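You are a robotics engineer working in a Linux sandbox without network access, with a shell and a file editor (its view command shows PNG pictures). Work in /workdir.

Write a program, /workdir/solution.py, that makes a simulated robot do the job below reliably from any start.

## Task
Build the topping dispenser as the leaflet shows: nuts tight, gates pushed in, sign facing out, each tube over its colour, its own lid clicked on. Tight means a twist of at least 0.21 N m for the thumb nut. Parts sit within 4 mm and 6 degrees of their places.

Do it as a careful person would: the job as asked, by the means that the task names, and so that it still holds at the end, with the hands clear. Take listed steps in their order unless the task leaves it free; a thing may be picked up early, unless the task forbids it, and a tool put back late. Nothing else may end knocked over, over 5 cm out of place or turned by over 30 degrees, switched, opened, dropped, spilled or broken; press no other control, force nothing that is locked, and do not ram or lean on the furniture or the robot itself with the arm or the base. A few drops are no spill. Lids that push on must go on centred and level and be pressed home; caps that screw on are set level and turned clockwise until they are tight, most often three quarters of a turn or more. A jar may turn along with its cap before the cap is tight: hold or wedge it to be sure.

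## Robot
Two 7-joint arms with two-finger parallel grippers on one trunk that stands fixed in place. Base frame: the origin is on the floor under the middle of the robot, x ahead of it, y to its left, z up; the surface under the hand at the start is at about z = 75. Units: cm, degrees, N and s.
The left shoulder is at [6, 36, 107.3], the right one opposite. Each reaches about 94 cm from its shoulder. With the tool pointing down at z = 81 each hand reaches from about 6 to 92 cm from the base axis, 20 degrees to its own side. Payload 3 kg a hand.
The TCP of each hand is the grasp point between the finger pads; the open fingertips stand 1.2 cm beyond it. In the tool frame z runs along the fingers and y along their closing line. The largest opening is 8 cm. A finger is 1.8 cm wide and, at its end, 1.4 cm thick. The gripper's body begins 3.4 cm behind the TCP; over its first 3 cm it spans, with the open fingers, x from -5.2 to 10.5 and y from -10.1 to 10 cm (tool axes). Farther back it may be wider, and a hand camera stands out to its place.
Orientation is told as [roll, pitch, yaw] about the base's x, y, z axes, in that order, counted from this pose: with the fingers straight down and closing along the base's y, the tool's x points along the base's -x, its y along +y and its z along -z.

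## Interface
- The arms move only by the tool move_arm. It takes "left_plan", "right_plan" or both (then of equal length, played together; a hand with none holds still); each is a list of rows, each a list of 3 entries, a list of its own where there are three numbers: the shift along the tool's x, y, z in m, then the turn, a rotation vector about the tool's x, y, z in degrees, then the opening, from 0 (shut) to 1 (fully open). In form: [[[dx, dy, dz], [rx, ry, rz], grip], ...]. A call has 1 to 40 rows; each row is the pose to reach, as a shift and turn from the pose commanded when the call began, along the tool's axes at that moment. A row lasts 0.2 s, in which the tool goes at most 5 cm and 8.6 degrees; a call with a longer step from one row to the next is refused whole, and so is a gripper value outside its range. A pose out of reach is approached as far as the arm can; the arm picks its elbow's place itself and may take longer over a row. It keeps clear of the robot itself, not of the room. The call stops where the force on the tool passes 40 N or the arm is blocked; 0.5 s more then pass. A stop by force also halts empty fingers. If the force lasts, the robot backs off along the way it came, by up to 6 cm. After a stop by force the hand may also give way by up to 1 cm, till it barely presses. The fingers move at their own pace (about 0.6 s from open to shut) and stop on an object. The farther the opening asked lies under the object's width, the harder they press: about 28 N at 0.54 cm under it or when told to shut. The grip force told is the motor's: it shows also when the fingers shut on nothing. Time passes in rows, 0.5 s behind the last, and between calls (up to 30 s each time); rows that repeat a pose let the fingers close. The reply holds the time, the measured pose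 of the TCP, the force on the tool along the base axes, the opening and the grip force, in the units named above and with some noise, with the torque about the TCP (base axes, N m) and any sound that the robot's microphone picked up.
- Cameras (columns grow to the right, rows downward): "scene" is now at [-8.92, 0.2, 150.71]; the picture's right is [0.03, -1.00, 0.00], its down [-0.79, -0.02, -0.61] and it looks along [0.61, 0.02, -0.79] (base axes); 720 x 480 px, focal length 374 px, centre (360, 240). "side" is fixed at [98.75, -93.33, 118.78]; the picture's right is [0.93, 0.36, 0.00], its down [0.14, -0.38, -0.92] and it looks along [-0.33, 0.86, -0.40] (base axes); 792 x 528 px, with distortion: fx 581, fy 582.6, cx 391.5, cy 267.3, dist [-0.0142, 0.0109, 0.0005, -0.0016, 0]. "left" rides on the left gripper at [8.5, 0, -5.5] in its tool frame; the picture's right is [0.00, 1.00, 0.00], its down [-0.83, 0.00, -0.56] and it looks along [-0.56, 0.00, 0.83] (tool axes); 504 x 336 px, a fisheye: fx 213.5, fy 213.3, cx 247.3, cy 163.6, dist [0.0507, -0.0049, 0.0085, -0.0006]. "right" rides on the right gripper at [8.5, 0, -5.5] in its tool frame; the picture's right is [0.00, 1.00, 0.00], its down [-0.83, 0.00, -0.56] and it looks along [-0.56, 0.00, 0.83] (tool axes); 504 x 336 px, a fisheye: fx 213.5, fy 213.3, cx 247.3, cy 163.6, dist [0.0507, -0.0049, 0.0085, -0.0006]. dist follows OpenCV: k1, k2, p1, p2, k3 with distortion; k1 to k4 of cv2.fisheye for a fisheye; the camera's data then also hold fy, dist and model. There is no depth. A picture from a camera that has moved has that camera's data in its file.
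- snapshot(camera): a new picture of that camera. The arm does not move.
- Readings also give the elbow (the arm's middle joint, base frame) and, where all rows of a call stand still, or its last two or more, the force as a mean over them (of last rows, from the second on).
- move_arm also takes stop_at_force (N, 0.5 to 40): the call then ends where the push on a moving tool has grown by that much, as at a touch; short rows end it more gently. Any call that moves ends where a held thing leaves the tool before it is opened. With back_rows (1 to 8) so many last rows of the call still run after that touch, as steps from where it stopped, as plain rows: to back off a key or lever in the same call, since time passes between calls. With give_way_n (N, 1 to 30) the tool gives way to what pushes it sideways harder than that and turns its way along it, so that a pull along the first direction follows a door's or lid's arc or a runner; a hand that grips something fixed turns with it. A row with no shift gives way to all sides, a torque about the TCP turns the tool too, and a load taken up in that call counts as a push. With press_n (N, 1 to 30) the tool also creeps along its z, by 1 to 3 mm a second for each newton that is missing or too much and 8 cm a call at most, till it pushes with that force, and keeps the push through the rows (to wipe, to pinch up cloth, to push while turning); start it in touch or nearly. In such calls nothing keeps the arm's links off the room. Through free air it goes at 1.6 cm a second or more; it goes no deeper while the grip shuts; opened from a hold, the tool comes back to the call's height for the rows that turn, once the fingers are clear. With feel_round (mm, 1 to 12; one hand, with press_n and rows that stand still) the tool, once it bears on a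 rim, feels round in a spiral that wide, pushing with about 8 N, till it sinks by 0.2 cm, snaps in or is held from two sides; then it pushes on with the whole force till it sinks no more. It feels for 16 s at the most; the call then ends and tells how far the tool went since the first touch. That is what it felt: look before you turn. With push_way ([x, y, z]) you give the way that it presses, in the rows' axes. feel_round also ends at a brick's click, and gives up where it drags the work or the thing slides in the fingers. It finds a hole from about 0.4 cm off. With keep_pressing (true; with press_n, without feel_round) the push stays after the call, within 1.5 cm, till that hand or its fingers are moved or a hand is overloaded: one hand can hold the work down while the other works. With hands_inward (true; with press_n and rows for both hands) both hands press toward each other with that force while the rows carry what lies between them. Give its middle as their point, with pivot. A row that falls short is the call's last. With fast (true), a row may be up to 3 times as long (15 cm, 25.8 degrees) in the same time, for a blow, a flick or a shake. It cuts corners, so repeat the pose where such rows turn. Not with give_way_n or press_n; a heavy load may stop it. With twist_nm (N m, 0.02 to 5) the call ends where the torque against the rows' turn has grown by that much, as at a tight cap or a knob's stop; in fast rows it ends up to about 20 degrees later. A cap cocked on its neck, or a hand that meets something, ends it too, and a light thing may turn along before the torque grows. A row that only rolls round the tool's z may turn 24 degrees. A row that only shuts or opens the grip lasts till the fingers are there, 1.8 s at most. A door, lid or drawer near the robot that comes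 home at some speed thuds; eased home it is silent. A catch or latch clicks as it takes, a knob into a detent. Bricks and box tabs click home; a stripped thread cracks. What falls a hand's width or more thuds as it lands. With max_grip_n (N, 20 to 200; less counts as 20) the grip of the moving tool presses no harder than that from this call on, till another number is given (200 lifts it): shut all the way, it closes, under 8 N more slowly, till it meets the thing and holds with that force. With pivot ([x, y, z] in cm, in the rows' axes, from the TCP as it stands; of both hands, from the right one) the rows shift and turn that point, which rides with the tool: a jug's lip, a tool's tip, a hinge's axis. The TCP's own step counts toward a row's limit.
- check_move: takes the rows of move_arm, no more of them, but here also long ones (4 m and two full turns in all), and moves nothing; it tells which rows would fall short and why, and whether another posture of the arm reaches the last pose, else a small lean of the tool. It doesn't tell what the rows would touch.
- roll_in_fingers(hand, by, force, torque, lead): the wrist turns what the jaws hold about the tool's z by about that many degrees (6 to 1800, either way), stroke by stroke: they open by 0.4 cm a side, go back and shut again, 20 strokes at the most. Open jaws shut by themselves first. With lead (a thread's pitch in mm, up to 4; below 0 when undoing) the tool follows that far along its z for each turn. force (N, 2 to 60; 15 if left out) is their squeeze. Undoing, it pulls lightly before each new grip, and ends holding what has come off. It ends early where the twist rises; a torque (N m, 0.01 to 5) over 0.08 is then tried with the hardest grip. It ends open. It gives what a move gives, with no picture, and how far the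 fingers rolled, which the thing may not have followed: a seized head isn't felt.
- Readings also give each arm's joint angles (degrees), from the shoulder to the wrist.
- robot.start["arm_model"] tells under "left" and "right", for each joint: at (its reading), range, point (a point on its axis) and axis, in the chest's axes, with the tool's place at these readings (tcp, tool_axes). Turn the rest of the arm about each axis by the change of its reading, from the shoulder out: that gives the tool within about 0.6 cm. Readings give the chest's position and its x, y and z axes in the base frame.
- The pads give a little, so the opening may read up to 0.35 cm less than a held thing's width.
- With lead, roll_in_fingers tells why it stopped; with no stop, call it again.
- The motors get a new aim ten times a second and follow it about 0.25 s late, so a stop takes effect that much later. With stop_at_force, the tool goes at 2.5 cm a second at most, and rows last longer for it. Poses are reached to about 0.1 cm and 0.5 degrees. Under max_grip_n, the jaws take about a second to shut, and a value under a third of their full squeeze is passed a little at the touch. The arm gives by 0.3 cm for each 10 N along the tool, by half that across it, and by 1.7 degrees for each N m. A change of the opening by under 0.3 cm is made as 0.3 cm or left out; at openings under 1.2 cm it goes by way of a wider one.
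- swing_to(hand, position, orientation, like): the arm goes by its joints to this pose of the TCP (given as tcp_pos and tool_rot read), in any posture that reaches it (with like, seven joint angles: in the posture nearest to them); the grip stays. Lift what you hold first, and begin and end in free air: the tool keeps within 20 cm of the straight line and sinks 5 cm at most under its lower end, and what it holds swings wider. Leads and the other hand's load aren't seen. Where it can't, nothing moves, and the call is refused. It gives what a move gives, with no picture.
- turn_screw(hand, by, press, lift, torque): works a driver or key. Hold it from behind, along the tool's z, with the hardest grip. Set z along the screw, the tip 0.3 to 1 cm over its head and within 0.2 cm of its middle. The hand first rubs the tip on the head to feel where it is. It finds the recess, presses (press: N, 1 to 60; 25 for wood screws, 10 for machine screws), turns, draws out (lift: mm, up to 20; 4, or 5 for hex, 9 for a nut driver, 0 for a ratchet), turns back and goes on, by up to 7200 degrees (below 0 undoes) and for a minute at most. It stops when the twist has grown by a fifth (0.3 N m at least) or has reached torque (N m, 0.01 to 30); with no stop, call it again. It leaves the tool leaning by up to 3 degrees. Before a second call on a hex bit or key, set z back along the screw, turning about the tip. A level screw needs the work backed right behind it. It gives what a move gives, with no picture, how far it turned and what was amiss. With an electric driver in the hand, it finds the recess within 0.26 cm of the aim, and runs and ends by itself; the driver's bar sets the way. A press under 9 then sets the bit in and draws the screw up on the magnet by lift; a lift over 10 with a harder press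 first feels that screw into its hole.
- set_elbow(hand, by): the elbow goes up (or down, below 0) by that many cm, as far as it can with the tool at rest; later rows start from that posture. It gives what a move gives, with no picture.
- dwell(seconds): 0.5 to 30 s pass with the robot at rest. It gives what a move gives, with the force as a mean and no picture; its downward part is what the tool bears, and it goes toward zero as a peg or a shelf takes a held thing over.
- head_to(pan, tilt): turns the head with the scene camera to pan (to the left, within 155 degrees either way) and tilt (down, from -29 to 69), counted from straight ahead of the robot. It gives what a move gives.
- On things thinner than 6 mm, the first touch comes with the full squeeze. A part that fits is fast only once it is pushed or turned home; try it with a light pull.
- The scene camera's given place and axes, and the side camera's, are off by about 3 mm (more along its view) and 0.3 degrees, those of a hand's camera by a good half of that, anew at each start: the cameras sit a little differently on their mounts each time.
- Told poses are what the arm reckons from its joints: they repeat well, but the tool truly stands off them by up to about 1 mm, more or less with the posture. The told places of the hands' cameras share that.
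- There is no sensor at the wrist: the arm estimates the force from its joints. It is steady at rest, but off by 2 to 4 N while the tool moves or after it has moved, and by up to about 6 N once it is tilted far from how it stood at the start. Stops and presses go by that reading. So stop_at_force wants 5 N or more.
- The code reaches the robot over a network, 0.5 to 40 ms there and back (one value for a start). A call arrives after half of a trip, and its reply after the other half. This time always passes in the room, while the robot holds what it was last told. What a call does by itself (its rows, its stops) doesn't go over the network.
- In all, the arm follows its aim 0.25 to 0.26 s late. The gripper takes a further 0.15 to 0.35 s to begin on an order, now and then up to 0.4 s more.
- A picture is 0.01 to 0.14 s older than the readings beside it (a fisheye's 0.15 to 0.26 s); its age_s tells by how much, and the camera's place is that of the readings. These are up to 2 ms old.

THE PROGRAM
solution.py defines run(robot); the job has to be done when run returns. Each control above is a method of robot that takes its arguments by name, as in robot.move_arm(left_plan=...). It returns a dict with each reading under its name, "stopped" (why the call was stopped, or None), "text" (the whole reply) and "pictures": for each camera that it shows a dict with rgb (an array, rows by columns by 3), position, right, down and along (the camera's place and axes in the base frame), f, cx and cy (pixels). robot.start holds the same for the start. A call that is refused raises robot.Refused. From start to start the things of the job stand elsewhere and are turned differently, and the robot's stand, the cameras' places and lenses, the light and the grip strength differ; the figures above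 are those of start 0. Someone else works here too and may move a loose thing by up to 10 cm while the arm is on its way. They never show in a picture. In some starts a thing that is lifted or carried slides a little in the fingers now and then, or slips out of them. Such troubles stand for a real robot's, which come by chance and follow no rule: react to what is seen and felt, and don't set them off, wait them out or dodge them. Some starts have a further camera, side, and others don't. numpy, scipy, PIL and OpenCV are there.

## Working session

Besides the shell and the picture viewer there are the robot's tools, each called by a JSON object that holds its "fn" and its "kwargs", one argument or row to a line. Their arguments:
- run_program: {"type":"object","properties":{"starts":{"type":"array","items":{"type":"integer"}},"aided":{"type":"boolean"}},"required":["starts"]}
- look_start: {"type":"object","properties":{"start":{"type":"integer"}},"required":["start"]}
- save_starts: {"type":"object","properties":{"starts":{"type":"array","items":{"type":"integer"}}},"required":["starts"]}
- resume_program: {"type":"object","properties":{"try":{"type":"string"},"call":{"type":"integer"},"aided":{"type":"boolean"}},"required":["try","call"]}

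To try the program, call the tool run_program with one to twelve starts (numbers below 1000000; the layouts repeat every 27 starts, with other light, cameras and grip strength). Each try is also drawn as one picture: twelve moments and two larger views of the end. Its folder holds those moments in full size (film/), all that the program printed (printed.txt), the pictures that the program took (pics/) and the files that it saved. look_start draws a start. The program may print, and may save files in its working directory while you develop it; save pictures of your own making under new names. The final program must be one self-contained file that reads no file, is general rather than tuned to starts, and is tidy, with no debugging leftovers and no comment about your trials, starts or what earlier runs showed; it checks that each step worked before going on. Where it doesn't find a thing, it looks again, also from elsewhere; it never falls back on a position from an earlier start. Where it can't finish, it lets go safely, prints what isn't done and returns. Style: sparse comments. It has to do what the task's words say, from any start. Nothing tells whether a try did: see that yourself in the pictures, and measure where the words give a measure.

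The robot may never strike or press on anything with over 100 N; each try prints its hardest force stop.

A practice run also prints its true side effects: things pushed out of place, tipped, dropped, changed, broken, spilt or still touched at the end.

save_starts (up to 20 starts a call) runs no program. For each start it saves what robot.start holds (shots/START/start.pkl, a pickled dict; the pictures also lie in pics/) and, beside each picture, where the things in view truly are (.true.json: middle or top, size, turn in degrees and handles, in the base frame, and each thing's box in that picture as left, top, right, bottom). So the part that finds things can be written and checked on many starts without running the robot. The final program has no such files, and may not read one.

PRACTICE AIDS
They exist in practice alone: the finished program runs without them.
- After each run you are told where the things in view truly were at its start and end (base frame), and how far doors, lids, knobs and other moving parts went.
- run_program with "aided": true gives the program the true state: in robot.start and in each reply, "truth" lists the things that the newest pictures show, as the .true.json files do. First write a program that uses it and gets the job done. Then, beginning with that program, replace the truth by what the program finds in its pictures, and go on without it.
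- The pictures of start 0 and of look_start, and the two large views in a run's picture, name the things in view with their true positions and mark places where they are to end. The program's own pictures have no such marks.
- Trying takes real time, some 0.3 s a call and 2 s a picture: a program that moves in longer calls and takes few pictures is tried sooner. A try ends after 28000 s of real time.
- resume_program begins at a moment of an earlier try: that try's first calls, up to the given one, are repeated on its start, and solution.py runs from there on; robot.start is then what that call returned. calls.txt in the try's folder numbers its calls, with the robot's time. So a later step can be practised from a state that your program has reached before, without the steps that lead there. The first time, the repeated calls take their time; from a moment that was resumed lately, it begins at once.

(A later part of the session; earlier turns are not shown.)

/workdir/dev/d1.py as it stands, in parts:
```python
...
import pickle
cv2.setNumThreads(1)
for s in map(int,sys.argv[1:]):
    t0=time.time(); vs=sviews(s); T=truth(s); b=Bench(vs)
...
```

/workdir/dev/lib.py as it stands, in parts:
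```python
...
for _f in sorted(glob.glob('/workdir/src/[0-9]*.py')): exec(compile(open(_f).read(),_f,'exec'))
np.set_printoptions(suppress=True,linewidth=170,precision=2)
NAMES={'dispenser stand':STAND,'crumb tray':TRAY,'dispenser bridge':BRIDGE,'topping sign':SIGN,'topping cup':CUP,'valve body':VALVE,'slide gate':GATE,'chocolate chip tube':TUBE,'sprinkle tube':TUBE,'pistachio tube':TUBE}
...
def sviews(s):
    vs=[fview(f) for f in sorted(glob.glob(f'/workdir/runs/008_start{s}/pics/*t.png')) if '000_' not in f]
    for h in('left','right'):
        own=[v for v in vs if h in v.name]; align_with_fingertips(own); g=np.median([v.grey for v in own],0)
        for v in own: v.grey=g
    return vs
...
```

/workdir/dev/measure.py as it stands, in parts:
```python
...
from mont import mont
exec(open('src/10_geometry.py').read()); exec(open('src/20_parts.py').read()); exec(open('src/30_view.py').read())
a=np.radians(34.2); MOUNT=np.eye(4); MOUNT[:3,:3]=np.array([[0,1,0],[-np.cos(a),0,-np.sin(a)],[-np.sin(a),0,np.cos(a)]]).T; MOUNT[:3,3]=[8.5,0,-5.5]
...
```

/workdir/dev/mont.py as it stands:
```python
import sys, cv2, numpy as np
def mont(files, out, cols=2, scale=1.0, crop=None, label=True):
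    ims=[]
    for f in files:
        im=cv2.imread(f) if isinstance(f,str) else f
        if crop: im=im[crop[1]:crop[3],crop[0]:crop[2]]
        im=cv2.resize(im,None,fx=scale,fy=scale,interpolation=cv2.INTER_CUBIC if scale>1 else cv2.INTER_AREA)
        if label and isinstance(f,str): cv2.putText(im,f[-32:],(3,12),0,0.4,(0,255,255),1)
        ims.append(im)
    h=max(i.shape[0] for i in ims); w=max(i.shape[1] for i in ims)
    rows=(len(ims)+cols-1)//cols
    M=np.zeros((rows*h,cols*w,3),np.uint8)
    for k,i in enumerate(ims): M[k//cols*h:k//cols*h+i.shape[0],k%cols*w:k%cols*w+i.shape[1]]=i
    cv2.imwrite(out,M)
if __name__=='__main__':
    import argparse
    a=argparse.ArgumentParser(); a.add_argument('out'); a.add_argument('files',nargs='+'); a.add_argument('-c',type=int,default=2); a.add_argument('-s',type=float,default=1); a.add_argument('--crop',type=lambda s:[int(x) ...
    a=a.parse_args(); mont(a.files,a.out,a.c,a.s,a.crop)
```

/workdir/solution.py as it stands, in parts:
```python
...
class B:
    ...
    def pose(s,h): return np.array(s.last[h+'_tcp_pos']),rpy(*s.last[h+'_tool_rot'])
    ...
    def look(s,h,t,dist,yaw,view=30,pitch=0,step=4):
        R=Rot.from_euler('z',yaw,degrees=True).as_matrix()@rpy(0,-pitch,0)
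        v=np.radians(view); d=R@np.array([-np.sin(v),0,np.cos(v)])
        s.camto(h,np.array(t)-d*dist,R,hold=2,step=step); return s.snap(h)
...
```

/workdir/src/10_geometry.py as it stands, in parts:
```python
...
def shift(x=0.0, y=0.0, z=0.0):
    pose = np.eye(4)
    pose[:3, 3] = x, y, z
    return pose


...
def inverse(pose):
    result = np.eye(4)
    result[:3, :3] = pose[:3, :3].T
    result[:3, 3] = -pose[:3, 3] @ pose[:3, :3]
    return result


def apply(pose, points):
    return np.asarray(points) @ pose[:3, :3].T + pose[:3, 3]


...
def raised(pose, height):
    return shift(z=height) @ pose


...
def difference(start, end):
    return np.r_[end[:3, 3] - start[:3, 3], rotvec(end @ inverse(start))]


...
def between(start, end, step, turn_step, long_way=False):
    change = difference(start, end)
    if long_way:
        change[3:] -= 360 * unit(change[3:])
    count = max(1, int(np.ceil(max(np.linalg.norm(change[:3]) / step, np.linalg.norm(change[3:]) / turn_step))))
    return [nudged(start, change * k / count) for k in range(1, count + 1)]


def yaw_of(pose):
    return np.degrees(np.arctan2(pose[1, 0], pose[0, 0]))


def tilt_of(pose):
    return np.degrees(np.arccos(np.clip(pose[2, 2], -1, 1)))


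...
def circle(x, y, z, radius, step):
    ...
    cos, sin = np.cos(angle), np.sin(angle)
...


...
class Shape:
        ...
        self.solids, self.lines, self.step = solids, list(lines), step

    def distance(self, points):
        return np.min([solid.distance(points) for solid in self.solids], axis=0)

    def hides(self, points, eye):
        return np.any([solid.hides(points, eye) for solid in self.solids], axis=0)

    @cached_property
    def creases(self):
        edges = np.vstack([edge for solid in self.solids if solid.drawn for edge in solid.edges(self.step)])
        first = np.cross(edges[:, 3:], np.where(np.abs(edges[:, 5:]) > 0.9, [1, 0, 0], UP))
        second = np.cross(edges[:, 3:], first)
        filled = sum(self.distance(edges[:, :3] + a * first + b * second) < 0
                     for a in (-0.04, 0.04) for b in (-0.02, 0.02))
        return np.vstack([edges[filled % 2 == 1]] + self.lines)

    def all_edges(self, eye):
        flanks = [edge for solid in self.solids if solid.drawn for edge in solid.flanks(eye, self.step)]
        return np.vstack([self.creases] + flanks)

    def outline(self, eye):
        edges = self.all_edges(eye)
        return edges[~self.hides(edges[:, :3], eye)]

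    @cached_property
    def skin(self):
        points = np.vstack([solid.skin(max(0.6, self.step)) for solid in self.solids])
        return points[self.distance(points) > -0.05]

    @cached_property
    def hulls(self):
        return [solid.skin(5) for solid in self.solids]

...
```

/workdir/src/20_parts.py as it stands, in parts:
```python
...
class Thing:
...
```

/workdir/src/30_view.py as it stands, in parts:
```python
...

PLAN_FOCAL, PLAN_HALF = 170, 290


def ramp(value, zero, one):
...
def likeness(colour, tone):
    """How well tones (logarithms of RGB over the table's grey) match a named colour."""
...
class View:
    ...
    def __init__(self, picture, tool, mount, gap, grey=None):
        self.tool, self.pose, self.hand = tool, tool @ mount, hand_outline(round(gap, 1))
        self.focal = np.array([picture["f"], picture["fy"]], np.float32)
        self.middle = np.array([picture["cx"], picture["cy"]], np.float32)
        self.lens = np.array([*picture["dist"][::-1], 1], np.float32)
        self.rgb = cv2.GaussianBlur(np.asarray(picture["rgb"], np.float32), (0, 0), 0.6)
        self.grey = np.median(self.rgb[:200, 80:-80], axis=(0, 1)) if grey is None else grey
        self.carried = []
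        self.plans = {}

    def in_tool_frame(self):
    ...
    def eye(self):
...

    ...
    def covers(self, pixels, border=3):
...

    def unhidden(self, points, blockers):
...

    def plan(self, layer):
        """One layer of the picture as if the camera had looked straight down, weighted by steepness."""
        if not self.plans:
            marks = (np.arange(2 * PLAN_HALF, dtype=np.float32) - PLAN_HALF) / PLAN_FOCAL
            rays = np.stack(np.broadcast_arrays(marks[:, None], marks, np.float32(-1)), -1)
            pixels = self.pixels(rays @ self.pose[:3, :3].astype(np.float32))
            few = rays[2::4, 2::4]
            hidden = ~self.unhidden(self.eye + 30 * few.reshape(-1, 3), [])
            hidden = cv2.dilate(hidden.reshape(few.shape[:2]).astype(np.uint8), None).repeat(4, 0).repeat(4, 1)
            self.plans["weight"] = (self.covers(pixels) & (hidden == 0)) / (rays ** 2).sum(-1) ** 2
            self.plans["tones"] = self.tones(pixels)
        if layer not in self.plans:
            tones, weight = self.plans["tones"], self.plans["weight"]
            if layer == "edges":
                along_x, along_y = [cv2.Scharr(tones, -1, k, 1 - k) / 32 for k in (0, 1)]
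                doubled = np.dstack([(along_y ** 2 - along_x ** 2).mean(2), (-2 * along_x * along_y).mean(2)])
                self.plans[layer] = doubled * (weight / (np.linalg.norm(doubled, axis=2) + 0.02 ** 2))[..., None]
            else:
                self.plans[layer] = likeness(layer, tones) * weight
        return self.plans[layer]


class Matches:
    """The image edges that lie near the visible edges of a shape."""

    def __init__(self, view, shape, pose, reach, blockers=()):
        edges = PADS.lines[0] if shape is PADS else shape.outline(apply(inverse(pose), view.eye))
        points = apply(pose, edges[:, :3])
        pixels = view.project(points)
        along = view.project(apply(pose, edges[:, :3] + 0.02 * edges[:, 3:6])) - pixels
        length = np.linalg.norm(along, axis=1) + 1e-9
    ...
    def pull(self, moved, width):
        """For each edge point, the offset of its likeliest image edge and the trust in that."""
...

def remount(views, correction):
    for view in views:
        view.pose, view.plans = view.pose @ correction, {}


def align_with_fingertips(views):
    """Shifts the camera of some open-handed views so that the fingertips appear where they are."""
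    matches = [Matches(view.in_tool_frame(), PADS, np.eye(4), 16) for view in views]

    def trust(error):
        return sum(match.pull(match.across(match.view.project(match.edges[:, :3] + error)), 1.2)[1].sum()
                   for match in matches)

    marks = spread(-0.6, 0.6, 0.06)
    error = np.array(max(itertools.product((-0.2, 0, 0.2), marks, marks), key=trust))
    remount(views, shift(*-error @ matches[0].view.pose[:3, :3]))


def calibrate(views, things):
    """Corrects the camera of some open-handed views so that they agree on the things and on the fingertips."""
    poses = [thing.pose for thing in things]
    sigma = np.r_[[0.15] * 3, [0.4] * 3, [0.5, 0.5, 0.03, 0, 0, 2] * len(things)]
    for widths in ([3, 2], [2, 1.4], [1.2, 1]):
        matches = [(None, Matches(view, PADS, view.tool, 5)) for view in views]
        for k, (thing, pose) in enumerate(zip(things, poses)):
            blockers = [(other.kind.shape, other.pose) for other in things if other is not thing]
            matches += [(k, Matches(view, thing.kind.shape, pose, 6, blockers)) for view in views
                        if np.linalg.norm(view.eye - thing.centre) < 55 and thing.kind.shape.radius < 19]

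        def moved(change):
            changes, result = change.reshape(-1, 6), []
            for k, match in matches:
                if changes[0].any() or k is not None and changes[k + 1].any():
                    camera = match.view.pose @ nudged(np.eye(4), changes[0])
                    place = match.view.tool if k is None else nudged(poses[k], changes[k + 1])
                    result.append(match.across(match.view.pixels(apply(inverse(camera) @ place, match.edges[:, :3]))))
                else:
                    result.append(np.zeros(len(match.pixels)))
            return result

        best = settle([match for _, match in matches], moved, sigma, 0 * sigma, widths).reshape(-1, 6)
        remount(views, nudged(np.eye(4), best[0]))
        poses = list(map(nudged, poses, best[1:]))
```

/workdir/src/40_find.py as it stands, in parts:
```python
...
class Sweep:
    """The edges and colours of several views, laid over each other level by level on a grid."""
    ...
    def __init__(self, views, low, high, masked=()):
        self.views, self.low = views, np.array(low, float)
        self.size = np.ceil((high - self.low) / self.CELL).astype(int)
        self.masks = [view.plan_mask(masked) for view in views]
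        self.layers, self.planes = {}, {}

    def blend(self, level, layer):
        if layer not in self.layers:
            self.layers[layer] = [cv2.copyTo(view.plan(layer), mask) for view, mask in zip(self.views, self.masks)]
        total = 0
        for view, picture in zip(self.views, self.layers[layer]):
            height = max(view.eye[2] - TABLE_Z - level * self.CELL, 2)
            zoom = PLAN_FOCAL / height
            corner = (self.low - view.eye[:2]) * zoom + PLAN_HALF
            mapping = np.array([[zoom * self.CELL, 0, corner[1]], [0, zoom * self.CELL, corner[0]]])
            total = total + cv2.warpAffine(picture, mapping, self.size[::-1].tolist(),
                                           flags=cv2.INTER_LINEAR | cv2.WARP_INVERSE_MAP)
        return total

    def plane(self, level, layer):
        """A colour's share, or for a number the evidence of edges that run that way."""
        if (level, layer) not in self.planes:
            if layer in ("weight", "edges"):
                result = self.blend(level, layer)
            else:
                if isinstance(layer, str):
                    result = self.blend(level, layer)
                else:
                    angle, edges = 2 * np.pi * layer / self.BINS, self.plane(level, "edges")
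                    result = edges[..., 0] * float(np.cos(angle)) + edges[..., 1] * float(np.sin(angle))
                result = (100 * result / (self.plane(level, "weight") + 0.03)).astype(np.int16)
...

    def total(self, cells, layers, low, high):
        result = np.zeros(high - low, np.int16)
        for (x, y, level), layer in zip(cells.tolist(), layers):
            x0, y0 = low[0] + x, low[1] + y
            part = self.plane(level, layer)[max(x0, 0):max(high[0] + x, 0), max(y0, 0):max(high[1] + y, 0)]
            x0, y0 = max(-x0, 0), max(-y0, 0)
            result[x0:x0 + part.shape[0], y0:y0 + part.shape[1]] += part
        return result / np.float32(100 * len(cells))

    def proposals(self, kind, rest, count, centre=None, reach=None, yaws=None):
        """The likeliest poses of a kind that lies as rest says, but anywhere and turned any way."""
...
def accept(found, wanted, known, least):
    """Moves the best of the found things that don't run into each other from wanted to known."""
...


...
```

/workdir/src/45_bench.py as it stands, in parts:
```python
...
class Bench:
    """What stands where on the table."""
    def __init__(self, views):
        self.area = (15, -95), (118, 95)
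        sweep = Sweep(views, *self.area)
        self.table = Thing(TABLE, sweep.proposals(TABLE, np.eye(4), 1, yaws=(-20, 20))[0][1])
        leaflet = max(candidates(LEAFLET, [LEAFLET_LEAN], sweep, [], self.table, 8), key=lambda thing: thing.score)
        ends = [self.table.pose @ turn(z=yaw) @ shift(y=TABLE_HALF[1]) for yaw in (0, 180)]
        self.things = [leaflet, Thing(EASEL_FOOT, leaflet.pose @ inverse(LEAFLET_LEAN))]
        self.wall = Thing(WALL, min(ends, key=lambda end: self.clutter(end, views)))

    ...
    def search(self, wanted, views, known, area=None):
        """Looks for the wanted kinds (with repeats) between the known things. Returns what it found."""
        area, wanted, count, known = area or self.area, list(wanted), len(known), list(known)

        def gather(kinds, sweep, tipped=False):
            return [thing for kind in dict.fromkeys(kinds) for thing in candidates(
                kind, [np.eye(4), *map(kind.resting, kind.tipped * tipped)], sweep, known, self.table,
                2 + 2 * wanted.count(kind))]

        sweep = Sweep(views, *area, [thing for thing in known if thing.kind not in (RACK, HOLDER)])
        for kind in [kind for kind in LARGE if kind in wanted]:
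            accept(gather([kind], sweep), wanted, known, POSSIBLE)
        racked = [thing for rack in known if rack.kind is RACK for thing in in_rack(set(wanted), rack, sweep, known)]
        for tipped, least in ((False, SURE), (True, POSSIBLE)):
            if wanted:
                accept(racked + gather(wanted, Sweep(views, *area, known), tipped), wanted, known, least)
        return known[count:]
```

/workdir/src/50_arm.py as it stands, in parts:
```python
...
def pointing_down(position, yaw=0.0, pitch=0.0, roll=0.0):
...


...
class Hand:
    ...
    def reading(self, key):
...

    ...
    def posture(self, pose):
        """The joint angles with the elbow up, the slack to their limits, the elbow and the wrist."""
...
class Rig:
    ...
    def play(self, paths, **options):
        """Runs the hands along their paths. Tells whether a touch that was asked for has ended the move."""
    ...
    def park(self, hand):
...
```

View /workdir/start0/pics/000_side.png

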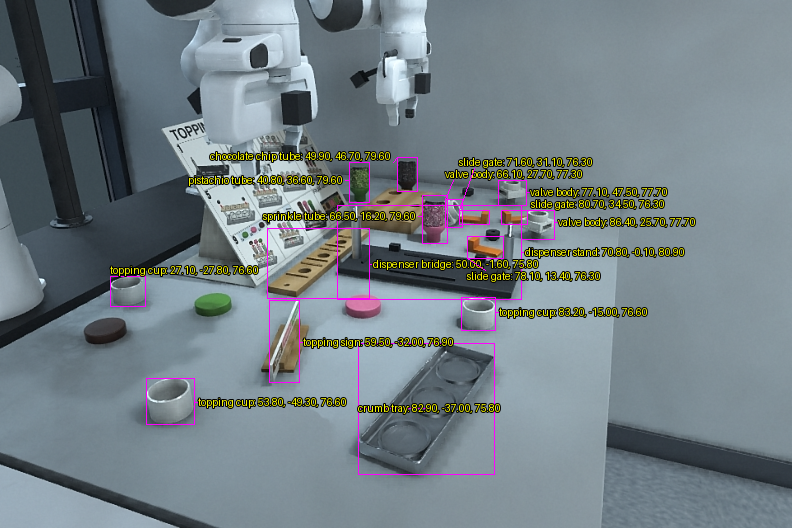

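```bash
cd /workdir && cat > build.py <<'EOF'
"""python build.py [final] [extra.py]: concatenates src/*.py; lines ending in #DEV are kept only in practice builds."""
import sys,glob,re
final='final' in sys.argv
text=''.join(open(f).read() for f in sorted(glob.glob('/workdir/src/[0-9]*.py')))
if final: text=''.join(l for l in text.splitlines(True) if not l.rstrip().endswith('#DEV'))
else:
    text+=open('/workdir/dev/harness.py').read()
    for f in sys.argv[1:]: text+=open(f).read()
compile(text,'solution.py','exec'); open('/workdir/solution.py','w').write(text); print(len(text.splitlines()),'lines')
EOF
cat > dev/harness.py <<'EOF'


# ---- practice harness
import time, pickle, traceback
np.set_printoptions(suppress=True, linewidth=200, precision=2)
KINDS = {k.name: k for k in list(globals().values()) + LIDS if isinstance(k, Kind)}
_S = dict(file=None, t0=time.time(), calls=0, pics=0, quiet=False)
def log(*a):
    if _S['quiet']: return
    text = ' '.join('%.2f' % x if isinstance(x, (float, np.floating)) else str(x) for x in a)
    if _S['file'] is None: print(text)
    else: print('[%d %ds]' % (_S['calls'], time.time() - _S['t0']), text, file=_S['file'], flush=True)
def P(pose): return '(%.2f %.2f %.2f|%.1f t%.1f)' % (*pose[:3, 3], yaw_of(pose), tilt_of(pose))
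def dump(bench):
    if _S['file']:
        pickle.dump([(t.kind.name, t.pose, t.score, t.flavour, t.fitted) for t in [bench.table, bench.wall] + bench.things], open('bench_%04d.pkl' % _S['calls'], 'wb'))
def undump(rows):
    b = Bench.__new__(Bench); b.table, b.wall, *b.things = [Thing(KINDS[r[0]], np.array(r[1]), *r[2:]) for r in rows]; return b
def overlay(v, things, s=2, box=None, gamma=.8):
    im = cv2.resize(np.clip(255 * (v.rgb[..., ::-1] / 255) ** gamma, 0, 255).astype('u1'), None, fx=s, fy=s, interpolation=cv2.INTER_CUBIC)
    v = copy.copy(v); v.carried = []
    for t in things:
        m = Matches(v, t.kind.shape, t.pose, 4, [(u.kind.shape, u.pose) for u in things if u is not t])
        tr = m.pull(np.zeros(len(m.pixels)), 1)[1] / m.weight
        for p, w in zip(m.pixels, tr): cv2.circle(im, tuple(np.round((p + .5) * s - .5).astype(int).tolist()), 1 if s > 1 else 0, (0, 255, 0) if w > .4 else (0, 0, 255), -1)
    return im if box is None else im[box[1] * s:box[3] * s, box[0] * s:box[2] * s]
_call, _look = Rig.call, Rig.look
def _flush(rig):
    last = _S.pop('view', None)
    if last and _S['file']:
        n, v, hand, gap = last
        with open('views.pkl', 'ab') as f:
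            pickle.dump(dict(call=n, pic=_S['pics'], hand=hand.name, tool=v.tool, mount=inverse(v.tool) @ v.pose, gap=gap, grey=v.grey,
                things=[(t.kind.name, t.pose, t.score, t.flavour, t.fitted) for t in [rig.bench.table, rig.bench.wall] + rig.bench.things] if rig.bench else None), f)
def _logged(self, control, **a):
    _flush(self)
    r = _call(self, control, **a); _S['calls'] += 1
    extra = [l for l in r['text'].split('\n') if l and not l.startswith(('left_', 'right_', 'chest', 'head', 'clock'))]
    opts = {k: v for k, v in a.items() if not k.endswith('_plan')}
    if control != 'snapshot' and (r['stopped'] or opts):
        h = a.get('hand') or ('left' if 'left_plan' in a else 'right')
        log('   ', control, {k: np.round(v, 2).tolist() if isinstance(v, (list, float)) else v for k, v in opts.items()}, h, self.reply[h + '_tcp_pos'], 'F', self.reply[h + '_contact_force'], 'T', self.reply[h + '_ft_torque'], 'gap', self.reply[h + '_finger_gap'], ' | '.join(extra)[:400])
    elif any('sound' in l.lower() or 'heard' in l.lower() for l in extra): log('   ', control, ' | '.join(extra)[:300])
    return r
def _looked(self, hand):
    v = _look(self, hand); _S['pics'] += 1; _S['view'] = (_S['calls'], v, hand, hand.gap); return v
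Rig.call, Rig.look = _logged, _looked
_run = run
def run(robot):
    _S['file'] = open('log.txt', 'w'); _S['t0'] = time.time(); _S['calls'] = _S['pics'] = 0
    try: (globals().get('practice') or _run)(robot)
    except Exception: log(traceback.format_exc()); print(traceback.format_exc()[-600:])
    log('end; cpu', time.process_time())
EOF
cat > src/90_run.py <<'EOF'


SURVEY = [(x, pitch, ys) for x, pitch in ((70, 0), (60, 15), (41, 20)) for ys in ((38, -12), (12, -38))]


def run(robot):
    rig = Rig(robot)
    rig.play({hand: between(hand.pose, raised(hand.pose, 108 - hand.pose[2, 3]), 3, 7) for hand in rig.hands})
    views = {hand: [] for hand in rig.hands}
    for x, pitch, ys in SURVEY:
        rig.play({hand: between(hand.pose, pointing_down((x, y, 107), 0, pitch), 3.5, 7) + [pointing_down((x, y, 107), 0, pitch)] * 2 for hand, y in zip(rig.hands, ys)})
        for hand in rig.hands:
            views[hand].append(rig.look(hand))
    for hand, own in views.items():
        align_with_fingertips(own)
        log(hand.name, difference(hand.mount, inverse(own[0].tool) @ own[0].pose))
        hand.mount, hand.grey = inverse(own[0].tool) @ own[0].pose, np.median([view.grey for view in own], axis=0)
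        for view in own:
            view.grey = hand.grey
    views = sum(views.values(), [])
    log('looked')
    rig.bench = bench = Bench(views)
    bench.things += bench.search(LARGE + SMALL, views, bench.things)
    log(len(bench.things))
    dump(bench)
    for hand in rig.hands:
        rig.park(hand)
        log(hand.reading("joint angles"), np.array(hand.posture(hand.pose)[0]))
EOF
python build.py; ls runs/008_start0 runs/008_start0/pics | head -30; cat runs/008_start0/calls.txt | cut -c1-150 | head -8
```

```text
1215 lines
runs/008_start0:
calls.txt
film
film.png
log.txt
pics
printed.txt
solution.py

runs/008_start0/pics:
000_left.json
000_left.png
000_right.json
000_right.png
000_scene.json
000_scene.png
000_side.json
000_side.png
003_left.json
003_left.png
004_right.json
004_right.png
007_left.json
007_left.png
008_right.json
008_right.png
010_left.json
010_left.png
011_right.json
011_right.png
1 1.4 s move_arm
2 3.5 s move_arm
3 3.5 s snapshot
4 3.5 s snapshot
5 5.8 s move_arm
6 5.8 s snapshot
7 5.8 s snapshot
8 7.2 s move_arm
```

{"fn": "run_program", "kwargs": {
  "starts": [3,6,7,8,10,11,13,15]
}}

```text
start 3: the program ran to its end; ended at 22 s after 21 calls; force stops 0; side effects: none; picture: runs/010_start3/film.png
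truly, at the start (base frame, cm): dispenser stand middle [75.0, 7.7, 80.9], turned 48.0 degrees; crumb tray middle [74.5, -24.9, 75.8], turned -96.0 degrees; dispenser bridge middle [50.1, 8.4, 75.8], turned 83.0 degrees; topping sign middle [61.9, -24.5, 76.9], turned 108.0 degrees; topping cup middle [49.5, -38.6, 76.6], turned 88.0 degrees; valve body middle [58.0, 31.2, 78.3], turned 90.0 degrees; slide gate middle [69.5, 36.8, 76.3], turned 116.0 degrees; chocolate chip tube middle [46.1, 54.4, 79.6], turned -83.0 degrees; topping cup middle [33.9, -19.1, 76.6], turned 21.0 degrees; valve body middle [39.2, 39.1, 77.7], turned 153.0 degrees; slide gate middle [39.5, 46.6, 76.3], turned -66.0 degrees; sprinkle tube middle [58.2, 58.4, 79.6], turned 71.0 degrees; topping cup middle [43.4, -22.4, 76.6], turned -149.0 degrees; valve body middle [83.0, 40.6, 77.7], turned -113.0 degrees; slide gate middle [72.3, 56.2, 76.3], turned -27.0 degrees; pistachio tube middle [68.2, 46.9, 79.6], turned -106.0 degrees
truly, at the end (base frame, cm): dispenser stand middle [75.0, 7.7, 80.9], turned 48.0 degrees; crumb tray middle [74.5, -24.9, 75.8], turned -96.0 degrees; dispenser bridge middle [50.1, 8.4, 75.8], turned 83.0 degrees; topping sign middle [61.9, -24.5, 76.9], turned 108.0 degrees; topping cup middle [49.5, -38.6, 76.6], turned 88.0 degrees; valve body middle [58.0, 31.2, 78.3], turned 90.0 degrees; slide gate middle [69.5, 36.8, 76.3], turned 116.0 degrees; chocolate chip tube middle [46.1, 54.4, 79.6], turned -83.0 degrees; topping cup middle [33.9, -19.1, 76.6], turned 21.0 degrees; valve body middle [39.2, 39.1, 77.7], turned 153.0 degrees; slide gate middle [39.5, 46.6, 76.3], turned -66.0 degrees; sprinkle tube middle [58.2, 58.4, 79.6], turned 71.0 degrees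; topping cup middle [43.4, -22.4, 76.6], turned -149.0 degrees; valve body middle [83.0, 40.6, 77.7], turned -113.0 degrees; slide gate middle [72.3, 56.2, 76.3], turned -27.0 degrees; pistachio tube middle [68.2, 46.9, 79.6], turned -106.0 degrees

start 6: the program ran to its end; ended at 21 s after 21 calls; force stops 0; side effects: none; picture: runs/010_start6/film.png
truly, at the start (base frame, cm): dispenser stand middle [67.0, 7.9, 80.9], turned 92.0 degrees; crumb tray middle [70.8, -25.0, 75.8], turned 90.0 degrees; dispenser bridge middle [49.9, 1.9, 75.8], turned 80.0 degrees; topping sign middle [62.4, -25.7, 76.9], turned 95.0 degrees; topping cup middle [39.6, -21.6, 76.6], turned 85.0 degrees; valve body middle [68.3, 35.3, 77.7], turned -171.0 degrees; slide gate middle [39.9, 42.2, 76.3], turned 134.0 degrees; chocolate chip tube middle [57.3, 54.4, 79.6], turned 79.0 degrees; topping cup middle [54.5, -26.3, 76.6], turned 148.0 degrees; valve body middle [67.8, 48.8, 77.7], turned -82.0 degrees; slide gate middle [76.7, 43.1, 76.3], turned 97.0 degrees; sprinkle tube middle [48.9, 29.8, 80.3], turned 88.0 degrees; topping cup middle [79.8, -7.6, 76.6], turned -154.0 degrees; valve body middle [46.4, 55.1, 77.7], turned 67.0 degrees; slide gate middle [82.2, 50.8, 76.3], turned -99.0 degrees; pistachio tube middle [73.4, 56.8, 79.6], turned -131.0 degrees
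truly, at the end (base frame, cm): dispenser stand middle [67.0, 7.9, 80.9], turned 92.0 degrees; crumb tray middle [70.8, -25.0, 75.8], turned 90.0 degrees; dispenser bridge middle [49.9, 1.9, 75.8], turned 80.0 degrees; topping sign middle [62.4, -25.7, 76.9], turned 95.0 degrees; topping cup middle [39.6, -21.6, 76.6], turned 85.0 degrees; valve body middle [68.3, 35.3, 77.7], turned -171.0 degrees; slide gate middle [39.9, 42.2, 76.3], turned 134.0 degrees; chocolate chip tube middle [57.3, 54.4, 79.6], turned 79.0 degrees; topping cup middle [54.5, -26.3, 76.6], turned 148.0 degrees; valve body middle [67.8, 48.8, 77.7], turned -82.0 degrees; slide gate middle [76.7, 43.1, 76.3], turned 97.0 degrees; sprinkle tube middle [48.9, 29.8, 80.3], turned 88.0 degrees; topping cup middle [79.8, -7.6, 76.6], turned -154.0 degrees; valve body middle [46.4, 55.1, 77.7], turned 67.0 degrees; slide gate middle [82.2, 50.8, 76.3], turned -99.0 degrees; pistachio tube middle [73.4, 56.8, 79.6], turned -131.0 degrees

start 7: the program ran to its end; ended at 22 s after 21 calls; force stops 0; side effects: none; picture: runs/010_start7/film.png
truly, at the start (base frame, cm): dispenser stand middle [63.2, -21.1, 80.9], turned -88.0 degrees; crumb tray middle [45.5, 2.2, 75.8], turned -118.0 degrees; dispenser bridge middle [75.3, -22.7, 75.8], turned -90.0 degrees; topping sign middle [64.5, 8.5, 76.9], turned -85.0 degrees; topping cup middle [53.0, 20.5, 76.6], turned -110.0 degrees; valve body middle [65.5, -46.0, 78.3], turned -89.0 degrees; slide gate middle [51.8, -75.4, 76.3], turned -88.0 degrees; chocolate chip tube middle [87.8, -58.8, 79.6], turned -13.0 degrees; topping cup middle [74.8, 0.9, 76.6], turned 148.0 degrees; valve body middle [55.6, -48.2, 77.7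], turned -25.0 degrees; slide gate middle [51.2, -29.2, 76.3], turned -111.0 degrees; sprinkle tube middle [44.5, -47.9, 79.6], turned 83.0 degrees; topping cup middle [50.1, -16.0, 76.6], turned 103.0 degrees; valve body middle [86.9, -70.6, 77.7], turned 108.0 degrees; slide gate middle [47.1, -59.1, 76.3], turned -142.0 degrees; pistachio tube middle [68.6, -75.4, 79.6], turned -40.0 degrees
truly, at the end (base frame, cm): dispenser stand middle [63.2, -21.1, 80.9], turned -88.0 degrees; crumb tray middle [45.5, 2.2, 75.8], turned -118.0 degrees; dispenser bridge middle [75.3, -22.7, 75.8], turned -90.0 degrees; topping sign middle [64.5, 8.5, 76.9], turned -85.0 degrees; topping cup middle [53.0, 20.5, 76.6], turned -110.0 degrees; valve body middle [65.5, -46.0, 78.3], turned -89.0 degrees; slide gate middle [51.8, -75.4, 76.3], turned -88.0 degrees; chocolate chip tube middle [87.8, -58.8, 79.6], turned -13.0 degrees; topping cup middle [74.8, 0.9, 76.6], turned 148.0 degrees; valve body middle [55.6, -48.2, 77.7], turned -25.0 degrees; slide gate middle [51.2, -29.2, 76.3], turned -111.0 degrees; sprinkle tube middle [44.5, -47.9, 79.6], turned 83.0 degrees; topping cup middle [50.1, -16.0, 76.6], turned 103.0 degrees; valve body middle [86.9, -70.6, 77.7], turned 108.0 degrees; slide gate middle [47.1, -59.1, 76.3], turned -142.0 degrees; pistachio tube middle [68.6, -75.4, 79.6], turned -40.0 degrees

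start 8: the program ran to its end; ended at 22 s after 21 calls; force stops 0; side effects: none; picture: runs/010_start8/film.png
truly, at the start (base frame, cm): dispenser stand middle [63.2, 6.8, 80.9], turned 91.0 degrees; crumb tray middle [86.3, -23.5, 75.8], turned -89.0 degrees; dispenser bridge middle [49.7, 7.7, 75.8], turned 86.0 degrees; topping sign middle [59.6, -21.3, 76.9], turned 62.0 degrees; topping cup middle [46.6, -40.7, 76.6], turned 25.0 degrees; valve body middle [33.5, 46.9, 77.7], turned 122.0 degrees; slide gate middle [86.5, 3.2, 76.3], turned -117.0 degrees; chocolate chip tube middle [72.2, 41.6, 79.6], turned -63.0 degrees; topping cup middle [76.8, -2.0, 76.6], turned -151.0 degrees; valve body middle [82.9, 54.4, 77.7], turned -89.0 degrees; slide gate middle [81.0, 19.0, 76.3], turned 103.0 degrees; sprinkle tube middle [53.6, 33.3, 80.3], turned 89.0 degrees; topping cup middle [33.8, -13.4, 76.6], turned 115.0 degrees; valve body middle [44.8, 42.5, 77.7], turned 157.0 degrees; slide gate middle [86.6, 34.5, 76.3], turned 148.0 degrees; pistachio tube middle [70.0, 52.0, 79.6], turned 166.0 degrees
truly, at the end (base frame, cm): dispenser stand middle [63.2, 6.8, 80.9], turned 91.0 degrees; crumb tray middle [86.3, -23.5, 75.8], turned -89.0 degrees; dispenser bridge middle [49.7, 7.7, 75.8], turned 86.0 degrees; topping sign middle [59.6, -21.3, 76.9], turned 62.0 degrees; topping cup middle [46.6, -40.7, 76.6], turned 25.0 degrees; valve body middle [33.5, 46.9, 77.7], turned 122.0 degrees; slide gate middle [86.5, 3.2, 76.3], turned -117.0 degrees; chocolate chip tube middle [72.2, 41.6, 79.6], turned -63.0 degrees; topping cup middle [76.8, -2.0, 76.6], turned -151.0 degrees; valve body middle [82.9, 54.4, 77.7], turned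 -89.0 degrees; slide gate middle [81.0, 19.0, 76.3], turned 103.0 degrees; sprinkle tube middle [53.6, 33.3, 80.3], turned 89.0 degrees; topping cup middle [33.8, -13.4, 76.6], turned 115.0 degrees; valve body middle [44.8, 42.5, 77.7], turned 157.0 degrees; slide gate middle [86.6, 34.5, 76.3], turned 148.0 degrees; pistachio tube middle [70.0, 52.0, 79.6], turned 166.0 degrees

start 10: the program ran to its end; ended at 22 s after 21 calls; force stops 0; side effects: none; picture: runs/010_start10/film.png
truly, at the start (base frame, cm): dispenser stand middle [63.2, 7.4, 80.9], turned 80.0 degrees; crumb tray middle [82.8, -14.1, 75.8], turned -119.0 degrees; dispenser bridge middle [50.0, 8.4, 75.8], turned 90.0 degrees; topping sign middle [65.3, -22.8, 76.9], turned 98.0 degrees; topping cup middle [59.7, -37.4, 76.6], turned -138.0 degrees; valve body middle [72.6, 47.6, 77.7], turned -49.0 degrees; slide gate middle [80.0, 28.8, 76.3], turned -125.0 degrees; chocolate chip tube middle [49.7, 60.7, 79.6], turned 16.0 degrees; topping cup middle [55.2, -18.7, 76.6], turned 55.0 degrees; valve body middle [57.8, 57.2, 77.7], turned 177.0 degrees; slide gate middle [37.8, 46.6, 76.3], turned -149.0 degrees; sprinkle tube middle [50.0, 31.2, 80.3], turned 90.0 degrees; topping cup middle [52.5, -27.6, 76.6], turned 173.0 degrees; valve body middle [65.1, 48.1, 77.7], turned -3.0 degrees; slide gate middle [82.9, 15.4, 76.3], turned 87.0 degrees; pistachio tube middle [69.7, 33.9, 79.6], turned -69.0 degrees
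truly, at the end (base frame, cm): dispenser stand middle [63.2, 7.4, 80.9], turned 80.0 degrees; crumb tray middle [82.8, -14.1, 75.8], turned -119.0 degrees; dispenser bridge middle [50.0, 8.4, 75.8], turned 90.0 degrees; topping sign middle [65.3, -22.8, 76.9], turned 98.0 degrees; topping cup middle [59.7, -37.4, 76.6], turned -138.0 degrees; valve body middle [72.6, 47.6, 77.7], turned -49.0 degrees; slide gate middle [80.0, 28.8, 76.3], turned -125.0 degrees; chocolate chip tube middle [49.7, 60.7, 79.6], turned 16.0 degrees; topping cup middle [55.2, -18.7, 76.6], turned 55.0 degrees; valve body middle [57.8, 57.2, 77.7], turned 177.0 degrees; slide gate middle [37.8, 46.6, 76.3], turned -149.0 degrees; sprinkle tube middle [50.0, 31.2, 80.3], turned 90.0 degrees; topping cup middle [52.5, -27.6, 76.6], turned 173.0 degrees; valve body middle [65.1, 48.1, 77.7], turned -3.0 degrees; slide gate middle [82.9, 15.4, 76.3], turned 87.0 degrees; pistachio tube middle [69.7, 33.9, 79.6], turned -69.0 degrees

start 11: the program did not end by itself; ended at 17 s after 19 calls; force stops 0; side effects: none; picture: runs/010_start11/film.png
truly, at the start (base frame, cm): dispenser stand middle [66.9, 4.6, 80.9], turned 88.0 degrees; crumb tray middle [88.7, -33.6, 75.8], turned -77.0 degrees; dispenser bridge middle [55.0, 3.4, 75.8], turned 90.0 degrees; topping sign middle [68.0, -28.4, 76.9], turned 117.0 degrees; topping cup middle [41.6, -19.3, 76.6], turned 3.0 degrees; valve body middle [79.2, 3.2, 77.7], turned -28.0 degrees; slide gate middle [87.6, 25.7, 76.3], turned 73.0 degrees; chocolate chip tube middle [57.0, 42.5, 80.3], turned 86.0 degrees; topping cup middle [56.2, -37.1, 76.6], turned -31.0 degrees; valve body middle [83.4, 37.9, 77.7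], turned -18.0 degrees; slide gate middle [80.8, 51.2, 76.3], turned 153.0 degrees; sprinkle tube middle [56.0, 26.1, 80.3], turned 86.0 degrees; topping cup middle [65.1, -16.3, 76.6], turned 90.0 degrees; valve body middle [72.8, 56.1, 77.7], turned 142.0 degrees; slide gate middle [49.0, 47.7, 76.3], turned -174.0 degrees; pistachio tube middle [42.2, 38.2, 79.6], turned 130.0 degrees
truly, at the end (base frame, cm): dispenser stand middle [66.9, 4.6, 80.9], turned 88.0 degrees; crumb tray middle [88.7, -33.6, 75.8], turned -77.0 degrees; dispenser bridge middle [55.0, 3.4, 75.8], turned 90.0 degrees; topping sign middle [68.0, -28.4, 76.9], turned 117.0 degrees; topping cup middle [41.6, -19.3, 76.6], turned 3.0 degrees; valve body middle [79.2, 3.2, 77.7], turned -28.0 degrees; slide gate middle [87.6, 25.7, 76.3], turned 73.0 degrees; chocolate chip tube middle [57.0, 42.5, 80.3], turned 86.0 degrees; topping cup middle [56.2, -37.1, 76.6], turned -31.0 degrees; valve body middle [83.4, 37.9, 77.7], turned -18.0 degrees; slide gate middle [80.8, 51.2, 76.3], turned 153.0 degrees; sprinkle tube middle [56.0, 26.1, 80.3], turned 86.0 degrees; topping cup middle [65.1, -16.3, 76.6], turned 90.0 degrees; valve body middle [72.8, 56.1, 77.7], turned 142.0 degrees; slide gate middle [49.0, 47.7, 76.3], turned -174.0 degrees; pistachio tube middle [42.2, 38.2, 79.6], turned 130.0 degrees

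start 13: the program ran to its end; ended at 22 s after 21 calls; force stops 0; side effects: none; picture: runs/010_start13/film.png
truly, at the start (base frame, cm): dispenser stand middle [73.8, 18.2, 80.9], turned -178.0 degrees; crumb tray middle [70.4, -24.4, 75.8], turned 97.0 degrees; dispenser bridge middle [61.3, 3.3, 75.8], turned -179.0 degrees; topping sign middle [60.1, -23.1, 76.9], turned 87.0 degrees; topping cup middle [51.8, -39.8, 76.6], turned 66.0 degrees; valve body middle [67.2, 42.3, 77.7], turned 8.0 degrees; slide gate middle [48.6, 23.7, 76.3], turned -68.0 degrees; chocolate chip tube middle [63.6, 29.9, 79.6], turned 81.0 degrees; topping cup middle [44.8, -20.5, 76.6], turned 30.0 degrees; valve body middle [78.7, 59.1, 77.7], turned 21.0 degrees; slide gate middle [48.6, 59.9, 76.3], turned 48.0 degrees; sprinkle tube middle [50.0, 31.2, 80.3], turned 90.0 degrees; topping cup middle [82.2, -9.3, 76.6], turned -13.0 degrees; valve body middle [37.7, 48.3, 77.7], turned -28.0 degrees; slide gate middle [70.1, 49.6, 76.3], turned 99.0 degrees; pistachio tube middle [80.4, 44.7, 79.6], turned 176.0 degrees
truly, at the end (base frame, cm): dispenser stand middle [73.8, 18.2, 80.9], turned -178.0 degrees; crumb tray middle [70.4, -24.4, 75.8], turned 97.0 degrees; dispenser bridge middle [61.3, 3.3, 75.8], turned -179.0 degrees; topping sign middle [60.1, -23.1, 76.9], turned 87.0 degrees; topping cup middle [51.8, -39.8, 76.6], turned 66.0 degrees; valve body middle [67.2, 42.3, 77.7], turned 8.0 degrees; slide gate middle [48.6, 23.7, 76.3], turned -68.0 degrees; chocolate chip tube middle [63.6, 29.9, 79.6], turned 81.0 degrees; topping cup middle [44.8, -20.5, 76.6], turned 30.0 degrees; valve body middle [78.7, 59.1, 77.7], turned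 21.0 degrees; slide gate middle [48.6, 59.9, 76.3], turned 48.0 degrees; sprinkle tube middle [50.0, 31.2, 80.3], turned 90.0 degrees; topping cup middle [82.2, -9.3, 76.6], turned -13.0 degrees; valve body middle [37.7, 48.3, 77.7], turned -28.0 degrees; slide gate middle [70.1, 49.6, 76.3], turned 99.0 degrees; pistachio tube middle [80.4, 44.7, 79.6], turned 176.0 degrees

start 15: the program did not end by itself; ended at 18 s after 19 calls; force stops 0; side effects: none; picture: runs/010_start15/film.png
truly, at the start (base frame, cm): dispenser stand middle [80.8, -4.6, 80.9], turned 43.0 degrees; crumb tray middle [79.0, -38.2, 75.8], turned -86.0 degrees; dispenser bridge middle [51.6, -10.5, 75.8], turned 90.0 degrees; topping sign middle [64.1, -32.6, 76.9], turned 63.0 degrees; topping cup middle [55.0, -36.8, 76.6], turned 4.0 degrees; valve body middle [82.3, 17.7, 77.7], turned 115.0 degrees; slide gate middle [68.1, 15.8, 76.3], turned -88.0 degrees; chocolate chip tube middle [60.4, 48.9, 79.6], turned -18.0 degrees; topping cup middle [49.6, -46.3, 76.6], turned 61.0 degrees; valve body middle [80.9, 43.7, 77.7], turned -138.0 degrees; slide gate middle [37.2, 31.2, 76.3], turned 122.0 degrees; sprinkle tube middle [65.4, 25.1, 79.6], turned -120.0 degrees; topping cup middle [60.9, -4.0, 76.6], turned -3.0 degrees; valve body middle [58.0, 37.6, 78.3], turned 90.0 degrees; slide gate middle [36.6, 41.5, 76.3], turned -9.0 degrees; pistachio tube middle [79.3, 33.1, 79.6], turned -70.0 degrees
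truly, at the end (base frame, cm): dispenser stand middle [80.8, -4.6, 80.9], turned 43.0 degrees; crumb tray middle [79.0, -38.2, 75.8], turned -86.0 degrees; dispenser bridge middle [51.6, -10.5, 75.8], turned 90.0 degrees; topping sign middle [64.1, -32.6, 76.9], turned 63.0 degrees; topping cup middle [55.0, -36.8, 76.6], turned 4.0 degrees; valve body middle [82.3, 17.7, 77.7], turned 115.0 degrees; slide gate middle [68.1, 15.8, 76.3], turned -88.0 degrees; chocolate chip tube middle [60.4, 48.9, 79.6], turned -18.0 degrees; topping cup middle [49.6, -46.3, 76.6], turned 61.0 degrees; valve body middle [80.9, 43.7, 77.7], turned -138.0 degrees; slide gate middle [37.2, 31.2, 76.3], turned 122.0 degrees; sprinkle tube middle [65.4, 25.1, 79.6], turned -120.0 degrees; topping cup middle [60.9, -4.0, 76.6], turned -3.0 degrees; valve body middle [58.0, 37.6, 78.3], turned 90.0 degrees; slide gate middle [36.6, 41.5, 76.3], turned -9.0 degrees; pistachio tube middle [79.3, 33.1, 79.6], turned -70.0 degrees
```

```bash
cd /workdir; cat runs/010_start3/log.txt runs/010_start7/log.txt; grep -h "] 2[0-9]$" runs/010*/log.txt; ls runs/010_start3 runs/010_start3/pics | head -24 | tr '\n' ' '
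```

```text
[19 16s] left [-0.2   0.24 -0.   -0.    0.   -0.  ]
[19 18s] right [-0.    0.    0.06 -0.   -0.    0.  ]
[19 18s] looked
[19 563s] 24
[20 564s] [  7.7 -27.9  -8.1 139.   -3.8  69.    2. ] [ -1.6  -27.56   0.   138.56   0.2   69.41  -1.57]
[21 565s] [ -4.  -28.1   2.1 139.4   1.1  68.6  -2.2] [ -1.59 -28.12   0.   138.97   0.    69.04  -1.29]
[21 565s] end; cpu 78.34
[19 17s] left [ 0.2  -0.    0.12 -0.    0.   -0.  ]
[19 20s] right [ 0.    0.12 -0.06  0.   -0.    0.  ]
[19 20s] looked
[19 554s] 24
[20 556s] [  6.8 -28.1  -7.3 139.4  -3.7  68.8   1.7] [ -1.55 -27.95   0.   139.05  -0.01  69.2   -1.44]
[21 557s] [  1.6 -27.8  -2.6 139.1  -1.5  69.2  -0.3] [ -1.34 -27.82   0.   138.67  -0.23  69.64  -1.46]
[21 557s] end; cpu 87.66
[19 555s] 24
[19 559s] 24
[19 563s] 24
[19 558s] 24
[19 554s] 24
[19 552s] 24
runs/010_start3: bench_0019.pkl calls.txt film film.png log.txt pics printed.txt solution.py views.pkl  runs/010_start3/pics: 000_left.json 000_left.png 000_right.json 000_right.png 000_scene.json 000_scene.png 000_side.json 000_side.png 003_left.json 003_left.png 004_right.json 004_right.png 
```

```bash
cd /workdir && cat runs/010_start11/printed.txt runs/010_start11/log.txt runs/010_start15/printed.txt; cat /sys/fs/cgroup/memory.events /sys/fs/cgroup/memory.max /sys/fs/cgroup/cpu.max /sys/fs/cgroup/memory.peak 2>&1; nproc; free -m; dmesg 2>/dev/null | tail -5; env | grep -i thread; cat > dev/mem.py <<'EOF'
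exec(open('dev/lib.py').read())
import resource
m=lambda t:print(t,resource.getrusage(0).ru_maxrss//1024,'MB',round(time.process_time(),1),round(time.time()-t0,1))
t0=time.time(); m('import'); vs=sviews(int(sys.argv[1])); m('views'); b=Bench(vs); m('bench'); F=b.search(LARGE+SMALL,vs,b.things); m(len(F)); print(cv2.getNumThreads())
EOF
python dev/mem.py 12
```

```text
[19 17s] left [-0.2   0.18 -0.06  0.    0.    0.  ]
[19 19s] right [-0.2  -0.12 -0.06  0.    0.    0.  ]
[19 19s] looked
cat: /sys/fs/cgroup/memory.events: No such file or directory
cat: /sys/fs/cgroup/memory.max: No such file or directory
cat: /sys/fs/cgroup/cpu.max: No such file or directory
cat: /sys/fs/cgroup/memory.peak: No such file or directory
2
               total        used        free      shared  buff/cache   available
Mem:            3984         349        3621          13         231        3635
Swap:              0           0           0
import 80 MB 0.6 0.0
views 108 MB 1.9 1.4
bench 479 MB 7.2 5.9
22 799 MB 26.5 23.6
2
```

```bash
cd /workdir && python - <<'EOF'
import re
s=open('src/30_view.py').read()
a=s.index('    def plan(self, layer):'); b=s.index('class Matches')
s=s[:a]+'''    @cached_property
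    def plan(self):
        """The picture's colours and edges as if the camera had looked straight down, weighted by steepness."""
        marks = (np.arange(2 * PLAN_HALF, dtype=np.float32) - PLAN_HALF) / PLAN_FOCAL
        rays = np.stack(np.broadcast_arrays(marks[:, None], marks, np.float32(-1)), -1)
        pixels = self.pixels(rays @ self.pose[:3, :3].astype(np.float32))
        few = rays[2::4, 2::4]
        hidden = ~self.unhidden(self.eye + 30 * few.reshape(-1, 3), [])
        hidden = cv2.dilate(hidden.reshape(few.shape[:2]).astype(np.uint8), None).repeat(4, 0).repeat(4, 1)
        weight, tones = (self.covers(pixels) & (hidden == 0)) / (rays ** 2).sum(-1) ** 2, self.tones(pixels)
        layers = {colour: (likeness(colour, tones) * weight * 255 + 0.5).astype(np.uint8) for colour in COLOURS}
        along_x, along_y = [cv2.Scharr(tones, -1, k, 1 - k) / 32 for k in (0, 1)]
        doubled = np.dstack([(along_y ** 2 - along_x ** 2).mean(2), (-2 * along_x * along_y).mean(2)])
        doubled *= (255 * weight / (np.linalg.norm(doubled, axis=2) + 0.02 ** 2))[..., None]
        return dict(layers, weight=(255 * weight + 0.5).astype(np.uint8), edges=np.round(doubled).astype(np.int16))


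'''+s[b:]
s=s.replace('''        self.carried = []
        self.plans = {}
''','''        self.carried = []
''')
s=s.replace('PLAN_FOCAL, PLAN_HALF = 170, 290\n','PLAN_FOCAL, PLAN_HALF = 170, 290\nCOLOURS = ("grey", "black", "filled", "orange", "wood", *FLAVOURS)\n')
a=s.index('def remount'); b=s.index('def align_with'); s=s[:a]+s[b:]
open('dev/calibrate_old.py','w').write(s[s.index('def calibrate'):])
s=s[:s.index('\n\ndef calibrate')]
s=s.replace('''    remount(views, shift(*-error @ matches[0].view.pose[:3, :3]))
''','''    for view in views:
        view.pose = view.pose @ shift(*-error @ matches[0].view.pose[:3, :3])
''')
open('src/30_view.py','w').write(s)
s=open('src/40_find.py').read()
a=s.index('        self.layers, self.planes'); b=s.index('    def total(')
s=s[:a]+'''        self.planes = {}

    def blend(self, level, layer):
        total = np.int16(0)
        for view, mask in zip(self.views, self.masks):
            zoom = PLAN_FOCAL / max(view.eye[2] - TABLE_Z - level * self.CELL, 2)
            corner = (self.low - view.eye[:2]) * zoom + PLAN_HALF
            mapping = np.array([[zoom * self.CELL, 0, corner[1]], [0, zoom * self.CELL, corner[0]]])
            total = total + cv2.warpAffine(cv2.copyTo(view.plan[layer], mask), mapping, self.size[::-1].tolist(),
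                                           flags=cv2.INTER_LINEAR | cv2.WARP_INVERSE_MAP)
        return total

    def plane(self, level, layer):
        """In per cent, a colour's share, or for a number the evidence of edges that run that way."""
        planes = self.planes.setdefault(level, {})
        if not planes:
            planes["scale"] = 100 / (self.blend(level, "weight") + np.float32(8))
        if layer in COLOURS and layer not in planes:
            planes[layer] = (self.blend(level, layer) * planes["scale"]).astype(np.int8)
        elif layer not in planes:
            first, second = [part * planes["scale"] for part in cv2.split(self.blend(level, "edges"))]
            for k, angle in enumerate(np.linspace(0, 2 * np.pi, self.BINS, endpoint=False, dtype=np.float32)):
                planes[k] = (first * np.cos(angle) + second * np.sin(angle)).astype(np.int8)
        return planes[layer]

'''+s[b:]
open('src/40_find.py','w').write(s)
s=open('src/45_bench.py').read()
s=s.replace('''        self.area = (15, -95), (118, 95)
        sweep = Sweep(views, *self.area)
        self.table = Thing(TABLE, sweep.proposals(TABLE, np.eye(4), 1, yaws=(-20, 20))[0][1])
''','''        sweep = Sweep(views, (15, -95), (118, 95))
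        self.table = Thing(TABLE, sweep.proposals(TABLE, np.eye(4), 1, yaws=(-20, 20))[0][1])
        rim = apply(self.table.pose, TABLE.shape.skin)[:, :2]
        self.area = rim.min(0) - 2, rim.max(0) + 2
        sweep = Sweep(views, *self.area)
''')
s=s.replace('''                accept(racked + gather(wanted, Sweep(views, *area, known), tipped), wanted, known, least)
''','''                sweep = Sweep(views, *area, known)
                accept(racked + gather(wanted, sweep, tipped), wanted, known, least)
''')
open('src/45_bench.py','w').write(s)
s=open('build.py').read()
s=s.replace("else:\n","else:\n    text='import os\\nos.environ.update(OPENBLAS_NUM_THREADS=\"1\", OMP_NUM_THREADS=\"1\")\\n'+text\n")
open('build.py','w').write(s)
s=open('dev/harness.py').read().replace("np.set_printoptions","cv2.setNumThreads(1)\nnp.set_printoptions"); open('dev/harness.py','w').write(s)
s=open('dev/lib.py').read()
s='import os; os.environ.update(OPENBLAS_NUM_THREADS="1")\n'+s[:s.index('def overlay')].replace("np.set_printoptions(suppress=True,linewidth=170,precision=2)","exec(open('/workdir/dev/harness.py').read())").replace("runs/008_start{s}/pics/*t.png'))","runs/008_start{s}/pics/*t.png')+glob.glob(f'/workdir/runs/01[01]_start{s}/pics/*t.png'))")
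open('dev/lib.py','w').write(s)
EOF
python dev/mem.py 12; python build.py
```

```text
import 80 MB 0.4 0.0
views 108 MB 1.7 1.3
bench 215 MB 5.9 5.5
22 215 MB 18.8 18.4
1
1180 lines
```

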